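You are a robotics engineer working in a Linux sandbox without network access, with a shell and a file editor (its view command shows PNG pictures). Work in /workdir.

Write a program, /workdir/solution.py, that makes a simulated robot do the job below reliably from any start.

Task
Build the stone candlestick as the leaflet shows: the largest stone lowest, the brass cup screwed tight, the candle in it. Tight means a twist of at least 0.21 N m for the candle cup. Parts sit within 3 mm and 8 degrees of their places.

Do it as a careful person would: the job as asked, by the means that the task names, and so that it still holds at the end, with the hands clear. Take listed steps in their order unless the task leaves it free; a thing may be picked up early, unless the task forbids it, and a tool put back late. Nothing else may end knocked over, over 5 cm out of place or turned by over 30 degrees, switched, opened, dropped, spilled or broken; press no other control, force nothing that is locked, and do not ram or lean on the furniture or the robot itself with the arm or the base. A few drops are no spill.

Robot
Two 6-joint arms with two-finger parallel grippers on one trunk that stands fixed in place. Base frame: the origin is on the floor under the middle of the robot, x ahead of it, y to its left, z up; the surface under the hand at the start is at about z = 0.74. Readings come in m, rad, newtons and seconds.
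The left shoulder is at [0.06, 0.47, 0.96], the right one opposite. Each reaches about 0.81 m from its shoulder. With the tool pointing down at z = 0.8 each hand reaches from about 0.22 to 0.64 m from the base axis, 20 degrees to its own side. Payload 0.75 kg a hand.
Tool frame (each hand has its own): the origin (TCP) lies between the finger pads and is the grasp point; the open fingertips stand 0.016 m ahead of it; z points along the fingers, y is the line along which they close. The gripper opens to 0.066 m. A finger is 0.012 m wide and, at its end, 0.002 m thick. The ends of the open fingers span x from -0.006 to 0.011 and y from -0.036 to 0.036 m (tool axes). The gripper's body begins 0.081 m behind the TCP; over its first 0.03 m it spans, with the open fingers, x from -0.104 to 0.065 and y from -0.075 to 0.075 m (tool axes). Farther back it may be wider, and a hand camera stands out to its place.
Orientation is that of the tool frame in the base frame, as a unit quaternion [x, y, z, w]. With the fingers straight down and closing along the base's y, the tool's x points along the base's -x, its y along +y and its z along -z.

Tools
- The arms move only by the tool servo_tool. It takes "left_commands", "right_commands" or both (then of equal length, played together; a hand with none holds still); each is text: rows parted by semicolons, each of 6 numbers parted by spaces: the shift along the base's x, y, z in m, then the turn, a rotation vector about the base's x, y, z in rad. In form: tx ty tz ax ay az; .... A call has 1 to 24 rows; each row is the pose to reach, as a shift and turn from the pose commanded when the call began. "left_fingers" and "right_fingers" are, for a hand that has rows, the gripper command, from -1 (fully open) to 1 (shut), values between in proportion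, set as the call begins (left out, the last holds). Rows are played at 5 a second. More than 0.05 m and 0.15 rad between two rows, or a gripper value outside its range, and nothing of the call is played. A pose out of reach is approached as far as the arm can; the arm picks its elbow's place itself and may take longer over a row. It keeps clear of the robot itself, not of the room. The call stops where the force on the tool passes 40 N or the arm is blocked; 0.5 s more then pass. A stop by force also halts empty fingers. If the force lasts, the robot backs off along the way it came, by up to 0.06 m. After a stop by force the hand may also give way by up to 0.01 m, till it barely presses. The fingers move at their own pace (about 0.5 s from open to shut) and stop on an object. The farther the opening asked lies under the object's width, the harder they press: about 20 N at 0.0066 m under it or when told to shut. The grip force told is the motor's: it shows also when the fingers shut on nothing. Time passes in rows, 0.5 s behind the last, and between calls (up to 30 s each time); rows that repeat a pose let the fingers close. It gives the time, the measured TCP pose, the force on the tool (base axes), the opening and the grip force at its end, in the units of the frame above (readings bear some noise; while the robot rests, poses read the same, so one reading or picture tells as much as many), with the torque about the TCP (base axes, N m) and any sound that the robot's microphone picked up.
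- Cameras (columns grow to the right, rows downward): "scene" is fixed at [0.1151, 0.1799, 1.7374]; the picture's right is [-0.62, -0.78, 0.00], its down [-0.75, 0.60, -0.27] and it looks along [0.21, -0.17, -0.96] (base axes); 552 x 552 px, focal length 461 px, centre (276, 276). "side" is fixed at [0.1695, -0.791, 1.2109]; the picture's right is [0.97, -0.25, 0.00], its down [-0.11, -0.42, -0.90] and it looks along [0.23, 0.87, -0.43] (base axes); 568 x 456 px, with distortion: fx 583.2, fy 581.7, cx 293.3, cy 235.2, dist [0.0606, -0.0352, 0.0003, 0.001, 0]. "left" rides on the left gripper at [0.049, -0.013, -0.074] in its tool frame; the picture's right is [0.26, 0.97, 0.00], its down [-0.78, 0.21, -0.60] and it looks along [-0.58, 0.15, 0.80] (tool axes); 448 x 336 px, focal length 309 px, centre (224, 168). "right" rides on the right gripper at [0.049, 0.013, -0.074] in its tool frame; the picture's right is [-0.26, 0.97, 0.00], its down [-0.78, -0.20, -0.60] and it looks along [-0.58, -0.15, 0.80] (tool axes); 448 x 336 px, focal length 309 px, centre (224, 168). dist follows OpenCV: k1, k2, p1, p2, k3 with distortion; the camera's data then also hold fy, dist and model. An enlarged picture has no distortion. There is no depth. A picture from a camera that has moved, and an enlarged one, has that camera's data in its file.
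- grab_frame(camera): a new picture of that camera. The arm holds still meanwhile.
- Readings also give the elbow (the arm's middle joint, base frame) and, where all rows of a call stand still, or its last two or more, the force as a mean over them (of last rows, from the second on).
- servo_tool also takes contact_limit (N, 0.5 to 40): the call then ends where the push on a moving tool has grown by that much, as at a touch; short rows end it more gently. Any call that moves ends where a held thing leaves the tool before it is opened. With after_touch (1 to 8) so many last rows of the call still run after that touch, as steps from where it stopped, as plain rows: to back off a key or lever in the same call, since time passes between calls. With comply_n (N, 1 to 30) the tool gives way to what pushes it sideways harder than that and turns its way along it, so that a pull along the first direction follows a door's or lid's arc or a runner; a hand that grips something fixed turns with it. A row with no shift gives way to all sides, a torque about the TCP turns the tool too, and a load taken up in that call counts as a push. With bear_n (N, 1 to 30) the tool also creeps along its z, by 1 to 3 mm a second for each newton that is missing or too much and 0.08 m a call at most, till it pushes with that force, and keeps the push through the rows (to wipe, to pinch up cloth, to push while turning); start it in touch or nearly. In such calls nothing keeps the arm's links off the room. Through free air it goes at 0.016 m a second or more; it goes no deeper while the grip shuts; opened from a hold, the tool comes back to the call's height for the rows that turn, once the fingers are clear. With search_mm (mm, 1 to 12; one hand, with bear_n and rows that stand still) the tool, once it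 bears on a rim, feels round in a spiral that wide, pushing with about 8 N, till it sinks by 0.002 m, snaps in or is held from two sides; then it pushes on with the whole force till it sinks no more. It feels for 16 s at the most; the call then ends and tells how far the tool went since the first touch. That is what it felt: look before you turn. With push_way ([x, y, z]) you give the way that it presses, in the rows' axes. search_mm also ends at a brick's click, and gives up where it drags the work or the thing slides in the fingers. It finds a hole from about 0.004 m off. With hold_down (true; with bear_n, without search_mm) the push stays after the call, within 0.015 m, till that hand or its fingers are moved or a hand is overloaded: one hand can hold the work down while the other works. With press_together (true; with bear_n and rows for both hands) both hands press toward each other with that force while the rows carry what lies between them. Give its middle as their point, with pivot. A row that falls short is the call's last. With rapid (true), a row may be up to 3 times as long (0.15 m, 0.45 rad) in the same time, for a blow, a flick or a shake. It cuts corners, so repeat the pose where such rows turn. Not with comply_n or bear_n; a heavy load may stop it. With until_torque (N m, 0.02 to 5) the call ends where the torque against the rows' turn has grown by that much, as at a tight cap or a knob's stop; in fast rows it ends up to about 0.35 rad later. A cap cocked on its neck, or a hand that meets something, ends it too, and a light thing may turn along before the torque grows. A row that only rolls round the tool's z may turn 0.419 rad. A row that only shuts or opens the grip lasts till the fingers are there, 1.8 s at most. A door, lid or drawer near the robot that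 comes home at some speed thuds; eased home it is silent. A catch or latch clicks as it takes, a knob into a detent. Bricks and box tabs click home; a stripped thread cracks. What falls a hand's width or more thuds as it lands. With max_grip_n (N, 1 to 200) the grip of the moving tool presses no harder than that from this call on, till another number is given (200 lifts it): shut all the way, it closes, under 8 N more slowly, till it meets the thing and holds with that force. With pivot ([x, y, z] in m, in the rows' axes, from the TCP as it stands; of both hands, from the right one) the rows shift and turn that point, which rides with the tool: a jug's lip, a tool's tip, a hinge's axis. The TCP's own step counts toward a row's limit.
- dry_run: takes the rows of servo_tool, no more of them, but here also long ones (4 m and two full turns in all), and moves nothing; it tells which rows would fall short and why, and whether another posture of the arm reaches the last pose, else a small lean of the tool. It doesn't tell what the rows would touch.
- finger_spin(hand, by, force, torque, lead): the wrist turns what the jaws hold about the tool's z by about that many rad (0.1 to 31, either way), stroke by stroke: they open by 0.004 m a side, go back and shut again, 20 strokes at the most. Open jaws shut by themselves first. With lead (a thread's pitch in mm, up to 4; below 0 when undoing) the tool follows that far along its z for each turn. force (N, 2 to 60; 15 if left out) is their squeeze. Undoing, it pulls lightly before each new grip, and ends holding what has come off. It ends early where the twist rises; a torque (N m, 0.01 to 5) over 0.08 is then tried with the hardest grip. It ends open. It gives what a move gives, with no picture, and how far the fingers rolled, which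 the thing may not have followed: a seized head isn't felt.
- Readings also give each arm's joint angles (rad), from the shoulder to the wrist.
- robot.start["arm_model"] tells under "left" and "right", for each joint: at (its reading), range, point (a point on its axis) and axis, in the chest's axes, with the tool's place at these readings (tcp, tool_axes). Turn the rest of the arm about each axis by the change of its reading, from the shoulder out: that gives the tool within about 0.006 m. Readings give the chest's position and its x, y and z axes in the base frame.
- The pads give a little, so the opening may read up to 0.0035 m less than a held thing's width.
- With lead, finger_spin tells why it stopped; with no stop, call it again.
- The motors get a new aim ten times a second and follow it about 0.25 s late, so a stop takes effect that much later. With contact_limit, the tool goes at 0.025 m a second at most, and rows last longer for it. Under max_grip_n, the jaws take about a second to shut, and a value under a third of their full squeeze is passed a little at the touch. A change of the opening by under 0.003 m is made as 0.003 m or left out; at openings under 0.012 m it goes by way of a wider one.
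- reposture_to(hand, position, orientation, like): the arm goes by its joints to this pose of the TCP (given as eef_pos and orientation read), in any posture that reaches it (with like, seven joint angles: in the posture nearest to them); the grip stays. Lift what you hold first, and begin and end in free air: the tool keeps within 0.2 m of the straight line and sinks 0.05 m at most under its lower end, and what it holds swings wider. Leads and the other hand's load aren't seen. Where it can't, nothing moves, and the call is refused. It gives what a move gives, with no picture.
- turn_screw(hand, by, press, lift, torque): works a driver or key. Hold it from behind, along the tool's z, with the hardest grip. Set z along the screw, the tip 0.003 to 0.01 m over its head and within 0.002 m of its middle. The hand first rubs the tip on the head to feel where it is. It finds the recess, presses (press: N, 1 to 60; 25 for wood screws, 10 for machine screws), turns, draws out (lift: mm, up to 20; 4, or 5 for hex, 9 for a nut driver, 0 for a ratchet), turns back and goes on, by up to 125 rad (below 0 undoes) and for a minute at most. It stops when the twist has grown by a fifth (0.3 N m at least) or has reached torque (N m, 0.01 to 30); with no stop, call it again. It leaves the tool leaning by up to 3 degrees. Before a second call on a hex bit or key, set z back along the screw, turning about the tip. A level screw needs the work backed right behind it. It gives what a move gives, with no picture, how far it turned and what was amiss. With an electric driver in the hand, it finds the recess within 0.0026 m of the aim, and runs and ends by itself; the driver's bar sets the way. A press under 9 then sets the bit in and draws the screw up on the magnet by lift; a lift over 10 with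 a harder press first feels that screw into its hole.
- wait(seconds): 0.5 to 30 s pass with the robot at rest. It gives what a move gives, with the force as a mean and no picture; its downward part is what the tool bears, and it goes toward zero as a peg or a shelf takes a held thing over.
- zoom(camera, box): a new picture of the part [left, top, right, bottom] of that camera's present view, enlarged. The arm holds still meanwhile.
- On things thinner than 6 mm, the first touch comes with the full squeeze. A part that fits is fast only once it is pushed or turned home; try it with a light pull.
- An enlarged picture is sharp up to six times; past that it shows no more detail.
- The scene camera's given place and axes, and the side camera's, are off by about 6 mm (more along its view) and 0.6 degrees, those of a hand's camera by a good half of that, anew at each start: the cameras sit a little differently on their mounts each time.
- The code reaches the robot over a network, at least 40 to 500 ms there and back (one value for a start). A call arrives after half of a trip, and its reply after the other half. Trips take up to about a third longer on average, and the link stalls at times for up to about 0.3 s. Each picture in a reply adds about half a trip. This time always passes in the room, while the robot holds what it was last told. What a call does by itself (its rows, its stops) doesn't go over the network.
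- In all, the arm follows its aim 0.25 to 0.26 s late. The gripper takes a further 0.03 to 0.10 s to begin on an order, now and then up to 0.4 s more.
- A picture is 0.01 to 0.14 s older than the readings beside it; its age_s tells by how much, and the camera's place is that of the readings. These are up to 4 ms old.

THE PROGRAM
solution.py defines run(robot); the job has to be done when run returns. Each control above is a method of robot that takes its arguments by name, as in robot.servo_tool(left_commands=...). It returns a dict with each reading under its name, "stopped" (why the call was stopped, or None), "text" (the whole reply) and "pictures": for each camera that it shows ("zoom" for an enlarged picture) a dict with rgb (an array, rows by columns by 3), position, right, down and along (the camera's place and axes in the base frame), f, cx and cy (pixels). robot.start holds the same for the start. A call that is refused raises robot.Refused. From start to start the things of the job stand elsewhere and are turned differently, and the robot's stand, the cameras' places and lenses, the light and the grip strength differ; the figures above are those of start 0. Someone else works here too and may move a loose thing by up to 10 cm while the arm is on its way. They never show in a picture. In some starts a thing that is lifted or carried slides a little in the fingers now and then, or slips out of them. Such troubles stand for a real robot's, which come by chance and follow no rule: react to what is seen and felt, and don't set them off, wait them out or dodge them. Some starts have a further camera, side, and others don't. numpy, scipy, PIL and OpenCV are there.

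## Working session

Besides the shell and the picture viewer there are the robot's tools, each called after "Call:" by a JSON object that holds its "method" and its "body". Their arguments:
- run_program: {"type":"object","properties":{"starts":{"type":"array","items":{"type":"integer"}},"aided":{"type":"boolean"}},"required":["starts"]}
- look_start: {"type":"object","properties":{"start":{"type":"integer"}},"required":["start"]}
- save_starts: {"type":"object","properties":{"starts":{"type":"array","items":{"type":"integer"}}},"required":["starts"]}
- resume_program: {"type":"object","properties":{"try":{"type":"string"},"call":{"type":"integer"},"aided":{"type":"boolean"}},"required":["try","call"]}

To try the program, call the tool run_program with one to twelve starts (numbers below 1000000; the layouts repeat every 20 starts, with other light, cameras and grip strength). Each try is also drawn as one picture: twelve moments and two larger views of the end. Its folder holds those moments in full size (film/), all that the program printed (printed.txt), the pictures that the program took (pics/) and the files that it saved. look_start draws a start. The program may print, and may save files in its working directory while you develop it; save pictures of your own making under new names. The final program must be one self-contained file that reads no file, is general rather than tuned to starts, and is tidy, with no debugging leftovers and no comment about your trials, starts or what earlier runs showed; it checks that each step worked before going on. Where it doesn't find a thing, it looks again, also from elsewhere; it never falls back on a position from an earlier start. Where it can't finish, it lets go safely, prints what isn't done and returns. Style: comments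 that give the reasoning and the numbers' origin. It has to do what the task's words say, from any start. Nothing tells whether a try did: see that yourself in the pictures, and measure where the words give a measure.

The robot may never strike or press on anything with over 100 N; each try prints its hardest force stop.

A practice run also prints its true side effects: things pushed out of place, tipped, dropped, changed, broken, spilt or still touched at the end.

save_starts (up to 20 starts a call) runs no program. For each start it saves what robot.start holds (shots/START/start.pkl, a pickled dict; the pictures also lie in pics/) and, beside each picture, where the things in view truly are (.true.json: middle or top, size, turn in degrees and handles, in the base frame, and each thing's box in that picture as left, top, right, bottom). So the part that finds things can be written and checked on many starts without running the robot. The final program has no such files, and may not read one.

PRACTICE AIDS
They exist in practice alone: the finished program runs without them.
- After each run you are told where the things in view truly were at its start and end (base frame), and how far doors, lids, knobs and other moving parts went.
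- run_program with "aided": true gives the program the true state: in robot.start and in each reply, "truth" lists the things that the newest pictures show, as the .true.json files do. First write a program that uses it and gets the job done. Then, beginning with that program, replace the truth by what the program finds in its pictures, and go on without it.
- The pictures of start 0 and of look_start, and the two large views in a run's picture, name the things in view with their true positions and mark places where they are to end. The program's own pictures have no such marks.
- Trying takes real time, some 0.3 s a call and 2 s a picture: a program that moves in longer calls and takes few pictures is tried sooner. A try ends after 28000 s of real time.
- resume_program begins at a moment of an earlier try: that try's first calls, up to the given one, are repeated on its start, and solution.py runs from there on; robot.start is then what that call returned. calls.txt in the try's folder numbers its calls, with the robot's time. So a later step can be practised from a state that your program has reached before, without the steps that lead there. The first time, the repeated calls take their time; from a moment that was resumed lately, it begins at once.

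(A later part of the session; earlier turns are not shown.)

```bash
cd /workdir && wc -l src/*.py && ls dev runs
```

```text
  101 src/a_geometry.py
  177 src/b_shapes.py
  261 src/c_vision.py
   27 src/c_vision2_kit.py
  122 src/d0_scene.py
  294 src/d_arm.py
   61 src/e_gauge.py
  129 src/f_hand.py
  425 src/g_job.py
 1597 total
dev:
__pycache__
build.py
c1.py
cal.pkl
data.py
f1.py
f2.py
fit0.py
hook.py
j1.py
learn.py
lib0.py
mkparts.py
mont.py
off.py
p1.py
p2.py
r1.py
r2.py
rot.pkl
s1.py
s2.py
s3.py
s4.py
s5.py
s6.py
scenes.pkl
sol.py
st2_black.pkl
st2_grey.pkl
st2_red.pkl
st2_tan.pkl
st2_white.pkl
stones0.pkl
stones1.pkl
stones2.pkl
stoneviews.pkl
sv1.py
t1.py
t2.py
t3.py
t4.py
t5.py
t6.py
t7.py
t8.py
v1.py
v2.py
v3.py
v4.py
v5.py
v6.py
v7.py
x1.py
x2.py
x3.py
x4.py
x5.py
x6.py
x7.py

runs:
002_start10
003_start10
004_start10
005_start13
005_start14
005_start15
005_start6
006_start10
006_start11
007_start0
007_start1
007_start2
007_start3
007_start4
007_start5
007_start6
007_start7
007_start8
007_start9
008_start10
008_start11
008_start12
008_start13
008_start14
008_start15
008_start16
008_start17
008_start18
008_start19
009_start14
009_start15
010_start0
011_start0
012_start0
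013_start10
013_start18
013_start4
014_start4
015_start18
015_start4
016_start4
016_start5
016_start6
017_start0
017_start12
017_start14
017_start15
017_start16
017_start2
017_start3
017_start4
017_start5
017_start6
017_start8
017_start9
018_start1
018_start10
018_start12
018_start16
018_start18
018_start19
018_start3
018_start4
018_start5
018_start6
018_start7
018_start8
```

```bash
cd /workdir && cat src/a_geometry.py src/b_shapes.py
```

```text
"""Builds the stone candlestick.

The scene camera says roughly where the parts lie.  Everything fine is done with the hand cameras, by laying a
known outline of a part on the edges in a picture.  The plinth, seen from several sides, is also the gauge that
takes the joints' errors out of each arm's readings.  Each part is looked at, taken, measured again as it sits in
the fingers, brought over the rod and let down; then it is checked that it is on.

Poses are 4 x 4 matrices; lengths are in metres and angles in radians.
"""
import itertools

import cv2
import numpy as np
from scipy.linalg import block_diag
from scipy.optimize import least_squares
from scipy.spatial.transform import Rotation

TABLE = 0.74                    # height of the table top, from the task sheet
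UP = np.array([0.0, 0.0, 1.0])
DOWN = np.diag([-1.0, 1.0, -1.0])       # the tool's axes with the fingers down and the camera toward the robot


class Trouble(Exception):
    """A step did not work; the caller looks again and starts the step anew."""


# ------------------------------------------------------------------------------------------------- geometry

def norm(v):
    return np.linalg.norm(v, axis=-1)


def unit(v):
    return v / np.maximum(norm(v), 1e-12)[..., None]


def wrap(angle):
    return (angle + np.pi) % (2 * np.pi) - np.pi


def turn(x=0.0, y=0.0, z=0.0):
    """The rotation matrix of a rotation vector."""
    return cv2.Rodrigues(np.array([x, y, z], float))[0]


def turn_of(matrix):
    return Rotation.from_matrix(matrix[:3, :3]).as_rotvec()


def turn_between(a, b):
    """The shortest rotation that takes the direction a to the direction b."""
    axis = np.cross(a, b)
    return turn(*unit(axis) * np.arctan2(norm(axis), np.dot(a, b)))


def frame(place=(0, 0, 0), axes=np.eye(3)):
    pose = np.eye(4)
    pose[:3, :3], pose[:3, 3] = axes, place
    return pose


def inverse(pose):
    return frame(-pose[:3, :3].T @ pose[:3, 3], pose[:3, :3].T)


def carry(pose, points):
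    return np.asarray(points, float) @ pose[:3, :3].T + pose[:3, 3]


def shifted(pose, by):
    return frame(pose[:3, 3] + by, pose[:3, :3])


def nudged(pose, step):
    """The pose shifted by step[:3] and turned about its own origin by step[3:]."""
    return frame(pose[:3, 3] + step[:3], turn(*step[3:]) @ pose[:3, :3])


def step_between(start, end):
    """The step that nudges one pose to the other."""
    return np.r_[end[:3, 3] - start[:3, 3], turn_of(end[:3, :3] @ start[:3, :3].T)]


def heading(pose):
    return np.arctan2(pose[1, 0], pose[0, 0])


def lean(pose):
    """The angle between a pose's z axis and the vertical."""
    return np.arccos(np.clip(pose[2, 2], -1, 1))


def ring(count):
    """Unit vectors round the z axis."""
    angle = (np.arange(count) + 0.5) * 2 * np.pi / count
    return np.c_[np.cos(angle), np.sin(angle), np.zeros(count)]


def least(choices):
    """The choice whose first entry, its cost, is least; None if there is no choice."""
    return min(choices, key=lambda choice: choice[0], default=None)


# ------------------------------------------------------------------------------------------------- shapes
# A shape's outline(eye) gives, in the shape's own frame, points on the edges seen from the eye, for each the
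# outward normal of the plane through the eye and that edge, and a kind: RIM for an edge of any sort, HOLE where
# the side that the normal points to is dark, LIT where it is bright.
RIM, HOLE, LIT = 0, -1, 1
ROD_RADIUS, ROD_TOP, PLINTH_HALF, PLINTH_TOP = 0.004, 0.152, 0.065, 0.028      # heights above the table


def edge_normals(points, tangents, outward, eye):
    normals = unit(np.cross(tangents, points - eye))
    return normals * np.where((normals * outward).sum(-1) < 0, -1, 1)[..., None]


def joined(pieces):
    return (np.vstack([p[0] for p in pieces]), np.vstack([p[1] for p in pieces]),
            np.concatenate([np.full(len(p[0]), p[2]) for p in pieces]))


def box(low, high):
    return np.array(list(itertools.product(*zip(low, high))), float)


def block_outline(corners, eye, spacing, bevel=0.0):
    """Points and normals along the silhouette of a convex block, grown by the radius of its edges."""
    middle = corners.mean(0)
    rays = (corners - eye) @ turn_between(UP, unit(middle - eye))
    order = cv2.convexHull((rays[:, :2] / rays[:, 2:]).astype(np.float32), returnPoints=False)[:, 0]
    points, tangents = [], []
    for start, end in zip(corners[order], corners[np.roll(order, 1)]):
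        count = max(int(norm(end - start) / spacing), 1)
        points.append(start + np.outer((np.arange(count) + 0.5) / count, end - start))
        tangents.append(np.tile(end - start, (count, 1)))
    points = np.vstack(points)
    normals = edge_normals(points, np.vstack(tangents), points - middle, eye)
    return points + bevel * normals, normals


class Fingers:
    """The two fingers in the tool's frame, as wedges measured from the hand cameras' pictures."""
    tip = box((-0.0012, 0.0, 0.0156), (0.0086, 0.0020, 0.0156))[::2]        # y counts from the pad outward
    root = box((-0.0176, 0.0046, -0.03), (0.0178, 0.0221, -0.03))[::2]

    def __init__(self, gap):
        self.gap = gap

    def wedges(self, length=1.0):
        corners = np.vstack([self.tip, self.tip + length * (self.root - self.tip)]) + [0, self.gap / 2, 0]
        return corners, corners * [1, -1, 1]

    def outline(self, eye):
        pieces = []
        for wedge in self.wedges():
            points, normals = block_outline(wedge, eye, 0.002)
            free = points[:, 2] > -0.02         # further back the wedge runs into the finger's base
            pieces.append((points[free], normals[free], LIT))
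        return joined(pieces)


class Plinth:
    """The slate block, which stands 2 mm off the table, with its rod; the origin lies on the table under the rod."""
    bevel = 0.003
    corners = box((bevel - PLINTH_HALF,) * 2 + (0.002 + bevel,), (PLINTH_HALF - bevel,) * 2 + (PLINTH_TOP - bevel,))
    half = np.array([PLINTH_HALF, PLINTH_HALF, 0.0])

    def __init__(self):
        self.built = PLINTH_TOP         # the height up to which parts cover the rod

    def skin(self):
        flat = np.linspace(-PLINTH_HALF, PLINTH_HALF, 17)
        top = [(x, y, PLINTH_TOP) for x in flat for y in flat]
        return np.vstack([top] + [ring(6) * ROD_RADIUS + UP * z for z in np.linspace(PLINTH_TOP, ROD_TOP, 30)])

    def outline(self, eye):
        pieces = [(*block_outline(self.corners, eye, 0.005, self.bevel), LIT)]
        rod = np.outer(np.arange(self.built + 0.004, ROD_TOP - 0.002, 0.004), UP)
        across = unit(np.cross(UP, rod - eye))
        pieces += [(rod + side * ROD_RADIUS * across, side * across, RIM) for side in (-1, 1)]
        return joined(pieces)


class Stone:
    """A drilled pebble; the origin is the middle of its hole, z runs along the hole and y across its least width.

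    A convex body is given by how far it reaches in each direction.  Seen from above, that is an ellipse's reach
    times a Fourier series (waves: the factors of cos 0, sin 0, cos a, sin a, ... in thousandths).  Seen from the
    side, all five stones have the same profile: a polynomial in the direction's steepness, from 0 to 1.
    """
    profile, mouth = (-1.62, 4.62, -5.38, 2.36, 0, 1), 0.00487

    def __init__(self, half, waves):
        self.half, self.waves = np.array(half) / 1000, (np.reshape(waves, (-1, 2)) @ [0.001, -0.001j])[::-1]

    def reach(self, directions):
        x, y, z = np.moveaxis(directions * self.half, -1, 0)
        plan = np.hypot(x, y) * np.polyval(self.waves, np.exp(1j * np.arctan2(y, x))).real
        return np.hypot(plan, z) * np.polyval(self.profile, np.arctan2(np.abs(z), plan) * 2 / np.pi)

    def touch(self, directions):
        """The surface points that have these normals: the gradient of the reach."""
        steps = np.eye(3) * 1e-4
        return (self.reach(directions[:, None] + steps) - self.reach(directions[:, None] - steps)) / 2e-4

    def skin(self):
        return self.touch(np.vstack([unit((ring(32) + UP * z) / self.half) for z in (-9, -2, -0.6, 0, 0.6, 2, 9)]))

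    def outline(self, eye):
        # Normals are spread evenly on the sphere that the ellipsoid is a stretched copy of, then leaned toward
        # the eye until their tangent planes pass through it.
        toward = unit(eye / self.half)
        around = ring(72) @ turn_between(UP, toward).T
        leaning = np.zeros((len(around), 1))
        for _ in range(4):
            normals = (around + leaning * toward) / self.half
            leaning = leaning + ((self.reach(normals) - normals @ eye) / norm(eye / self.half))[:, None]
        normals = unit((around + leaning * toward) / self.half)
        pieces = [(self.touch(normals), normals, RIM)]
        if abs(unit(eye)[2]) > 0.35:        # seen more flatly, the hole's mouth is a mere shade
            out = ring(16)
            rim = out * self.mouth + UP * (self.half[2] - 0.0004) * np.sign(eye[2])
            pieces.append((rim, edge_normals(rim, np.cross(UP, out), -out, eye), HOLE))
        return joined(pieces)


class Turned:
    """A turned part, given by its cross-section: corners (radius, height) in mm, anticlockwise, about an origin
    on the axis at half height.  Of a plain part only the silhouette counts, less the foot, which a socket hides."""
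    cell = 0.0001

    def __init__(self, section, plain=False):
        self.section, self.plain = np.array(section) / 1000, plain
        self.half = np.array([self.section[:, 0].max()] * 2 + [self.section[:, 1].max()])
        self.solid = np.zeros((int(2 * self.half[2] / self.cell) + 5, int(self.half[0] / self.cell) + 5), np.uint8)
        cv2.fillPoly(self.solid, [np.round(self.cells(self.section)).astype(np.int32)], 1)
        self.solid = cv2.erode(self.solid, np.ones((3, 3)))

    def cells(self, places):
        return (places + [0, self.half[2]]) / self.cell + [0, 1]

    def reach(self, directions):
        return (np.stack([norm(directions[..., :2]), directions[..., 2]], -1) @ self.section.T).max(-1)

    def skin(self):
        ends = zip(self.section, np.roll(self.section, 1, 0))
        places = np.vstack([np.linspace(a, b, int(norm(b - a) / 0.006) + 1, endpoint=False) for a, b in ends])
        return np.vstack([ring(int(radius / 0.001) + 1) * radius + UP * height for radius, height in places])

    def in_sight(self, points, eye):
        path = points[:, None] + unit(eye - points)[:, None] * np.geomspace(0.0004, 0.07, 50)[:, None]
        cells = self.cells(np.stack([norm(path[..., :2]), path[..., 2]], -1)).round().astype(int)
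        cells = np.clip(cells, 0, np.array(self.solid.shape[::-1]) - 1)
        return ~self.solid[cells[..., 1], cells[..., 0]].any(1)

    def outline(self, eye):
        sides = np.roll(self.section, -1, 0) - self.section
        faces = unit(sides[:, ::-1] * [1, -1])      # outward normals of the sides that begin at each corner
        pieces = []
        for (radius, height), side, face, last in zip(self.section, sides, faces, np.roll(faces, 1, 0)):
            if radius > 0.003 and not (self.plain and height < 0):
                out = ring(max(int(radius / 0.00035), 24))
                points = out * radius + UP * height
                facing = [((out * f[0] + UP * f[1]) * (eye - points)).sum(-1) > 0 for f in (face, last)]
                keep = (facing[0] != facing[1]) if self.plain else (facing[0] | facing[1])
                points, out = points[keep], out[keep]
                pieces.append((points, edge_normals(points, np.cross(UP, out), out, eye)))
            # An outer wall's silhouette lies where its normal is square to the line of sight.
            cosine = (radius + face[1] * (height - eye[2]) / max(face[0], 1e-6)) / max(norm(eye[:2]), 1e-6)
            if face[0] > 0.1 and radius > 0.003 and abs(cosine) < 0.95:
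                count = max(int(norm(side) / 0.002), 1)
                along = [radius, height] + np.outer((np.arange(count) + 0.5) / count, side)
                for angle in np.arctan2(eye[1], eye[0]) + np.arccos(cosine) * np.array([-1, 1]):
                    basis = np.array([[np.cos(angle), np.sin(angle), 0], UP])
                    pieces.append((along @ basis, np.tile(face @ basis, (count, 1))))
        points, normals, kinds = joined([(*piece, RIM) for piece in pieces])
        keep = self.in_sight(points, eye)
        return points[keep], normals[keep], kinds[keep]
```

```bash
cd /workdir && cat src/c_vision.py src/c_vision2_kit.py
```

```text
# ------------------------------------------------------------------------------------------------- pictures

def camera_pose(picture):
    axes = np.array([picture["right"], picture["down"], picture["along"]], float).T
    return frame(picture["position"], Rotation.from_matrix(axes).as_matrix())


def sample(image, pixels):
    """The image's values at these places; a pixel's middle lies at +0.5."""
    flat = (pixels.reshape(len(pixels), -1, 2) - 0.5).astype(np.float32)
    values = cv2.remap(image, flat[..., 0], flat[..., 1], cv2.INTER_LINEAR, borderMode=cv2.BORDER_REPLICATE)
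    return values.reshape(pixels.shape[:-1] + image.shape[2:])


class View:
    """A picture with its camera's pose, and a mask of the pixels that nothing is known to hide."""

    def __init__(self, picture, pose):
        self.rgb = np.asarray(picture["rgb"])[..., :3]
        self.image = cv2.GaussianBlur(self.rgb.astype(np.float32), (0, 0), 0.8)
        self.pose, self.focal, self.centre = pose, picture["f"], np.array([picture["cx"], picture["cy"]])
        self.open = np.ones(self.rgb.shape[:2], np.float32)
        self.open[:3] = self.open[-3:] = self.open[:, :3] = self.open[:, -3:] = 0

    @property
    def eye(self):
        return self.pose[:3, 3]

    def pixels(self, points):
        local = carry(inverse(self.pose), points)
        return self.centre + self.focal * local[..., :2] / np.maximum(local[..., 2:], 0.005)

    def hide(self, points, margin=3):
        """Masks the convex hull of these points."""
        hull = cv2.convexHull(np.clip(self.pixels(points), -9000, 9000).astype(np.int32))
        cv2.fillConvexPoly(self.open, hull, 0)
        cv2.polylines(self.open, [hull], True, 0, 2 * margin)

    def sites(self, points, normals):
        """Where edge points fall, which way their edges face there, and the pixels to a metre that way."""
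        pixels = self.pixels(points)
        facing = (self.pixels(points + 1e-5 * normals) - pixels) / 1e-5
        return pixels, unit(facing), norm(facing)

    def edges(self, pixels, facing, kinds, reach):
        """The likeliest edge within reach (pixels) of each site: how far out it lies and its contrast."""
        offsets = np.arange(-reach - 1.5, reach + 1.6, 0.5)
        line = pixels[:, None] + facing[:, None] * offsets[:, None]
        sideways = facing[:, None, ::-1] * [1, -1]
        profile = sum(sample(self.image, line + k * sideways) for k in (-1.5, 0, 1.5)) / 3
        slope, offsets = profile[:, 2:] - profile[:, :-2], offsets[1:-1]
        strength = np.where(kinds[:, None] == RIM, norm(slope) / 3 ** 0.5, slope.mean(-1) * kinds[:, None])
        # Contrast is taken against the local brightness, so that dark and bright pictures count alike.
        contrast = strength / (profile[:, 1:-1].mean(-1) + 30) * sample(self.open, line[:, 1:-1])
        peak = (strength[:, 1:-1] >= strength[:, :-2]) & (strength[:, 1:-1] >= strength[:, 2:])
        rank = np.sqrt(np.maximum(contrast[:, 1:-1], 0)) * peak * np.exp(-0.5 * (offsets[1:-1] / reach) ** 2)
        rows, best = np.arange(len(pixels)), rank.argmax(1) + 1
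        before, at, after = strength[rows, best - 1], strength[rows, best], strength[rows, best + 1]
        fine = np.clip(0.25 * (before - after) / np.minimum(before - 2 * at + after, -1e-6), -0.25, 0.25)
        return offsets[best] + fine, contrast[rows, best] * (rank.max(1) > 0)


class Fit:
    """A shape laid on the edges in one or more views.

    doubt gives the standard deviations of the guess along and about the three axes, and capture how far off its
    outline may lie.  With play, each view may see the shape shifted by about so much, and swollen by half of it.
    pose is the result, spread its covariance, and match the share of the outline in sight that lies on an edge
    (matches has it for each view).
    """

    def __init__(self, shape, guess, views, doubt, capture=0.004, play=1e-6):
        self.pose, slack = guess, np.zeros((len(views), 4))
        prior = np.diag(1 / np.square(np.r_[doubt, np.tile([play, play, play, play / 2], len(views))]))
        # The search narrows to 2 px, or to 0.4 mm in a close view, where the shapes are the coarser of the two.
        pixel = np.array([norm(view.eye - guess[:3, 3]) / view.focal for view in views])
        last = np.maximum(2 * pixel, 0.0004)
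        rounds = 4 + int(2 * np.log2(max(capture / last.min(), 1)))
        for reaches in [*np.geomspace(np.maximum(capture, last), last, rounds), last]:
            shared, own, misses, contrast = zip(*(self.measure(shape, *each) for each in zip(views, reaches, slack)))
            owner = np.repeat(np.arange(len(views)), [len(each) for each in misses])
            slopes, misses, contrast = np.c_[np.vstack(shared), block_diag(*own)], np.hstack(misses), np.hstack(contrast)
            # Edges under a contrast of 1 % are grain; from 4 % on they are as good as they get.
            weights = np.clip((contrast - 0.01) / 0.03, 0, 1) / (last[owner] / 5) ** 2
            back, step = np.r_[step_between(self.pose, guess), -slack.ravel()], np.zeros(len(prior))
            for share in (2, 3, 4, 4):
                robust = weights / (1 + ((misses - slopes @ step) * share / reaches[owner]) ** 2)
                information = slopes.T @ (slopes * robust[:, None]) + prior
                step = np.linalg.solve(information, slopes.T @ (robust * misses) + prior @ back)
            self.pose, slack = nudged(self.pose, step[:6]), slack + step[6:].reshape(-1, 4)
        self.spread, self.seen = np.linalg.inv(information)[:6, :6], len(misses)
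        close = np.exp(-0.5 * ((misses - slopes @ step) / (0.4 * last[owner])) ** 2)
        close *= np.clip((contrast - 0.005) / 0.01, 0, 1)
        self.match = close.sum() / max(self.seen, 30)
        self.matches = [close[owner == index].sum() / max((owner == index).sum(), 20) for index in range(len(views))]

    def measure(self, shape, view, reach, slack):
        """For the outline's points in sight: how they move with the pose and with the slack, how far out the
        nearest edge lies, and its contrast."""
        points, normals, kinds = shape.outline(carry(inverse(self.pose), view.eye))
        arms, normals = points @ self.pose[:3, :3].T, normals @ self.pose[:3, :3].T
        pixels, facing, scales = view.sites(arms + self.pose[:3, 3] + slack[:3] + slack[3] * normals, normals)
        offsets, contrast = view.edges(pixels, facing, kinds, round(min(reach * np.median(scales), 60)))
        seen = sample(view.open, pixels) > 0.99
        return (np.c_[normals, np.cross(arms, normals)][seen], np.c_[normals, np.ones(len(normals))][seen],
                (offsets / scales)[seen], contrast[seen])


# ------------------------------------------------------------------------------------------------- finding things
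# Colours are compared as tones: the logarithms of brightness, red over green and green over blue, each taken
# against the table's wood in the same picture.  That takes out the light and the camera's cast.
BOARD_TONE, BOARD_HEIGHT = np.array([-0.10, -0.37, -0.31]), 0.008
CELL, UNSEEN = 0.002, 9
GRID = np.stack(np.meshgrid(np.arange(0.18, 0.76, CELL), np.arange(-0.66, 0.66, CELL), indexing="ij"), -1)


def tones(rgb):
    red, green, blue = np.moveaxis(np.log(rgb + 8.0), -1, 0)
    return np.stack([(red + green + blue) / 3, red - green, green - blue], -1)


def cell_of(points):
    index = np.round((np.asarray(points)[..., :2] - GRID[0, 0]) / CELL).astype(int)
    return tuple(np.moveaxis(np.clip(index, 0, np.array(GRID.shape[:2]) - 1), -1, 0))


def disc_mean(values, radius):
    size = 2 * round(radius / CELL) + 1
    disc = cv2.getStructuringElement(cv2.MORPH_ELLIPSE, (size, size)).astype(np.float32)
    return cv2.filter2D(values.astype(np.float32), -1, disc / disc.sum())


def grown(mask, radius):
    return disc_mean(mask, radius) > 1e-3


def cells_within(points):
    """The cells of GRID inside the convex hull of these points, seen from above."""
    mask = np.zeros(GRID.shape[:2], np.uint8)
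    corners = np.round((np.asarray(points)[:, 1::-1] - GRID[0, 0, ::-1]) / CELL).astype(np.int32)
    return cv2.fillConvexPoly(mask, cv2.convexHull(corners), 1) > 0


def likeness(tone, wanted, spread):
    return np.exp(-0.5 * np.square((tone - wanted) / spread).sum(-1))


def wood_tone(view):
    """The table's tone in a view.  Between its front edge and the leaflet nearly all is wood or blue board."""
    places = GRID[cell_of([0.27, 0])[0]:cell_of([0.58, 0])[0]:2, ::2]
    pixels = view.pixels(np.dstack([places, np.full(places.shape[:2], TABLE)]))
    ground = tones(sample(view.image, pixels))[sample(view.open, pixels) > 0.99]
    if len(ground) < 50:
        ground = tones(view.image[::8, ::8]).reshape(-1, 3)
    ground = ground[ground[:, 0] > np.percentile(ground[:, 0], 80) - 0.4]
    return np.median(ground - np.outer(ground[:, 1] + ground[:, 2] < -0.1, BOARD_TONE), axis=0)


class Look:
    """Views taken at one time, which can be laid flat on GRID at any height."""

    def __init__(self, views):
        self.views, self.woods, self.layers = views, [wood_tone(view) for view in views], {}

    def flat(self, height):
        """Each cell's tone, and the number of the view that gave it or -1."""
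        if height not in self.layers:
            points, nearest = np.dstack([GRID, np.full(GRID.shape[:2], height)]), np.full(GRID.shape[:2], np.inf)
            tone, source = np.full(points.shape, UNSEEN, np.float32), np.full(GRID.shape[:2], -1)
            for index, view in enumerate(self.views):
                pixels = view.pixels(points)
                off_middle = norm(pixels - np.array(view.rgb.shape[1::-1]) / 2)
                better = (sample(view.open, pixels) > 0.99) & (off_middle < nearest)
                tone[better] = tones(sample(view.image, pixels)[better]) - self.woods[index]
                source[better], nearest[better] = index, off_middle[better]
            self.layers[height] = tone, source
        return self.layers[height]


class Part:
    """One thing of the kit.  rest is the height of its origin above the table as it is laid out, hold the height
    above its origin where the fingers meet it, and rise how far above its foot the next part's foot comes to sit."""

    def __init__(self, name, shape, tone, spread, rest, hold=0.0, rise=None):
        self.name, self.shape, self.tone, self.spread, self.rest = name, shape, tone, spread, rest
        self.skin, self.half = shape.skin(), shape.half
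        self.hold, self.rise = hold, rise or 2 * shape.half[2]
        self.pose, self.built = None, False

    def stances(self, fallen):
        """The ways it may be turned, as it is laid out or after a fall."""
        if isinstance(self.shape, Plinth):
            return [] if fallen else [turn(z=a) for a in np.arange(4) * np.pi / 8]
        if isinstance(self.shape, Stone):
            return [turn(z=a) @ turn(x=np.pi * fallen) for a in np.arange(8) * np.pi / 4]
        if not fallen:
            return [np.eye(3)]
        lying = [turn(z=a) @ turn(y=np.pi / 2) for a in np.arange(16) * np.pi / 8]
        return [turn(x=np.pi)] + (lying if self.half[2] > 0.01 else [])

    def doubt(self, across, height):
        """Standard deviations for a Fit.  Only a stone is apt to lie askew, on a board's edge."""
        tilt = {Plinth: 0.003, Stone: 0.08, Turned: 0.03}[type(self.shape)]
        return [across, across, height, tilt, tilt, 0.3]

    def candidates(self, tone, allowed):
        """The cells where the map looks most like this part: its colour inside, another one around it."""
        like = likeness(tone, self.tone, self.spread)
        inner, outer = 0.85 * self.half[1], 1.1 * self.half[0] + 0.004
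        body = disc_mean(like, inner)
        like = np.maximum(like, 0.5 * (tone[..., 0] == UNSEEN))
        near, far = disc_mean(like, outer) * outer ** 2, disc_mean(like, outer + 0.01) * (outer + 0.01) ** 2
        around = (far - near) / ((outer + 0.01) ** 2 - outer ** 2)
        score = np.maximum(body - around, 0)
        if isinstance(self.shape, Stone):       # the dark hole gives away even the stone of the table's colour
            shade = np.minimum(tone[..., 0], 0.5)
            score += body * np.clip(disc_mean(shade, 0.01) - disc_mean(shade, 0.002), 0, 1)
        score = score * allowed
        for _ in range(5):
            cell = np.unravel_index(score.argmax(), score.shape)
            if score[cell] < 0.08:
                return
            yield cell
            score[norm(GRID - GRID[cell]) < 1.3 * self.half[1]] = 0

    def rate(self, fit, view, wood):
        """Gives a Fit its merit: the outline's match, lessened where little of the outline is in sight, where
        the inside lacks this part's colour, and where that colour goes on outside."""
        points = carry(fit.pose, self.shape.outline(carry(inverse(fit.pose), view.eye))[0])
        hull = cv2.convexHull(np.clip(view.pixels(points), -9000, 9000).astype(np.int32))
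        inside, band = np.zeros((2,) + view.open.shape, np.uint8)
        cv2.fillConvexPoly(inside, hull, 1)
        cv2.polylines(band, [hull], True, 1, min(int(0.016 * view.focal / norm(view.eye - fit.pose[:3, 3])) + 1, 99))
        within, beyond = (likeness(tones(view.image[(mask > 0) & (view.open > 0)]) - wood, self.tone, self.spread)
                          for mask in (inside, band > inside))
        within, beyond = within.sum() / max(len(within), 1), beyond.sum() / max(len(beyond), 1)
        beyond = max(beyond - likeness(np.zeros(3), self.tone, self.spread), 0)
        fit.merit = fit.match * min(2 * fit.seen / len(points), 1) * min(within / 0.35, 1) * (1 - beyond)
        return fit

    def search(self, look, allowed, fallen=False, loose=False):
        """The best Fit of this part in the allowed cells, or None if nothing there passes for it.  fallen also
        tries it lying or upside down; loose is for a camera whose pose is not yet gauged."""
        doubt = [0.02] * 3 + [0.06, 0.06, 0.3] if loose else self.doubt(0.01, 0.004)
        level = TABLE + (0.02 if fallen or self.rest < 0.04 else self.rest)
        tone, source = look.flat(level)
        best = None
        for cell in self.candidates(tone, allowed & (source >= 0)):
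            view, wood = look.views[source[cell]], look.woods[source[cell]]
            sight = np.r_[GRID[cell], level] - view.eye
            for axes in self.stances(False) + (self.stances(True) if fallen else []):
                height = TABLE + (np.abs(axes[2]) @ self.half + 0.004 if fallen and self.rest else self.rest)
                spot = view.eye + sight * (max(height, TABLE + 0.02) - view.eye[2]) / sight[2]
                fit = Fit(self.shape, frame([*spot[:2], height], axes), [view], doubt, 0.006 + 0.08 * self.half[0])
                if best is None or fit.match > best.merit:
                    best = max(filter(None, (best, self.rate(fit, view, wood))), key=lambda each: each.merit)
            if best.merit > 0.7:
                break
        return best if best and best.merit > 0.5 else None


def kit():
    """The plinth, and the parts in the leaflet's order.  Shapes and tones were measured from pictures of them."""
    def stone(name, tone, spread, half, waves):
        return Part(name, Stone(half, waves), tone, spread, half[2] / 1000 + BOARD_HEIGHT / 2)

    brass = (-0.6, 0.15, 0.75), (0.9, 0.35, 0.3)
    return Part("plinth", Plinth(), (-0.65, -0.10, -0.19), (0.17, 0.06, 0.06), 0.0), [
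        stone("grey stone", (-0.27, -0.1, -0.19), (0.15, 0.05, 0.06), (44.1, 28.1, 12),
              (1002, 0, 21, -15, -2, 4, 26, 24, -3, -2, -5, 1, 1, -2)),
        stone("white stone", (0.14, -0.06, -0.11), (0.12, 0.05, 0.05), (38.5, 26.6, 11),
              (996, 0, -24, -14, 2, -3, 18, -18, 5, 0, -11, 9, -3, 1)),
        stone("red stone", (-0.68, 0.47, 0), (0.25, 0.15, 0.08), (33.7, 23.5, 10.5),
              (1001, 0, 26, 9, -4, 0, 2, -38, -1, 0, 3, 0, 3, 1)),
        stone("tan stone", (-0.11, 0.01, 0.03), (0.15, 0.05, 0.06), (28.7, 21.5, 9.5),
              (1000, 0, 18, 31, -2, 4, 14, 31, 1, -1, -2, 3, 2, -2)),
        stone("black stone", (-1, -0.08, -0.17), (0.25, 0.08, 0.08), (23.6, 19, 9),
              (1000, 0, -13, -22, -3, 2, 7, 36, -2, 0, -6, 3, 3, -1)),
        Part("collar", Turned([(4.35, -5), (13.9, -5), (13.9, 5), (4.35, 5)]),
             (-0.7, 0.22, 0.07), (0.25, 0.1, 0.08), 0.021),
        Part("drip dish", Turned([(4.35, -4.5), (25.3, -4.5), (27, 4.5), (25.3, 4.5), (24.2, -2.4), (4.35, -2.4)]),
             *brass, 0.0205, rise=0.0021),
        Part("cup", Turned([(0, -17), (8.8, -17), (8.8, -4.2), (14.1, -4.2), (14.2, 17), (10.75, 17), (10.75, -3),
                            (0, -3)]), *brass, 0.025, hold=0.006, rise=0.014),
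        Part("candle", Turned([(0, -50), (9, -50), (10.45, -44.5), (10.45, 29.8), (3.1, 41.3), (0.7, 41.3), (0.7, 50),
                               (0, 50)], plain=True), (-0.9, 0.95, -0.24), (0.35, 0.25, 0.12), 0.058, hold=-0.008)]
```

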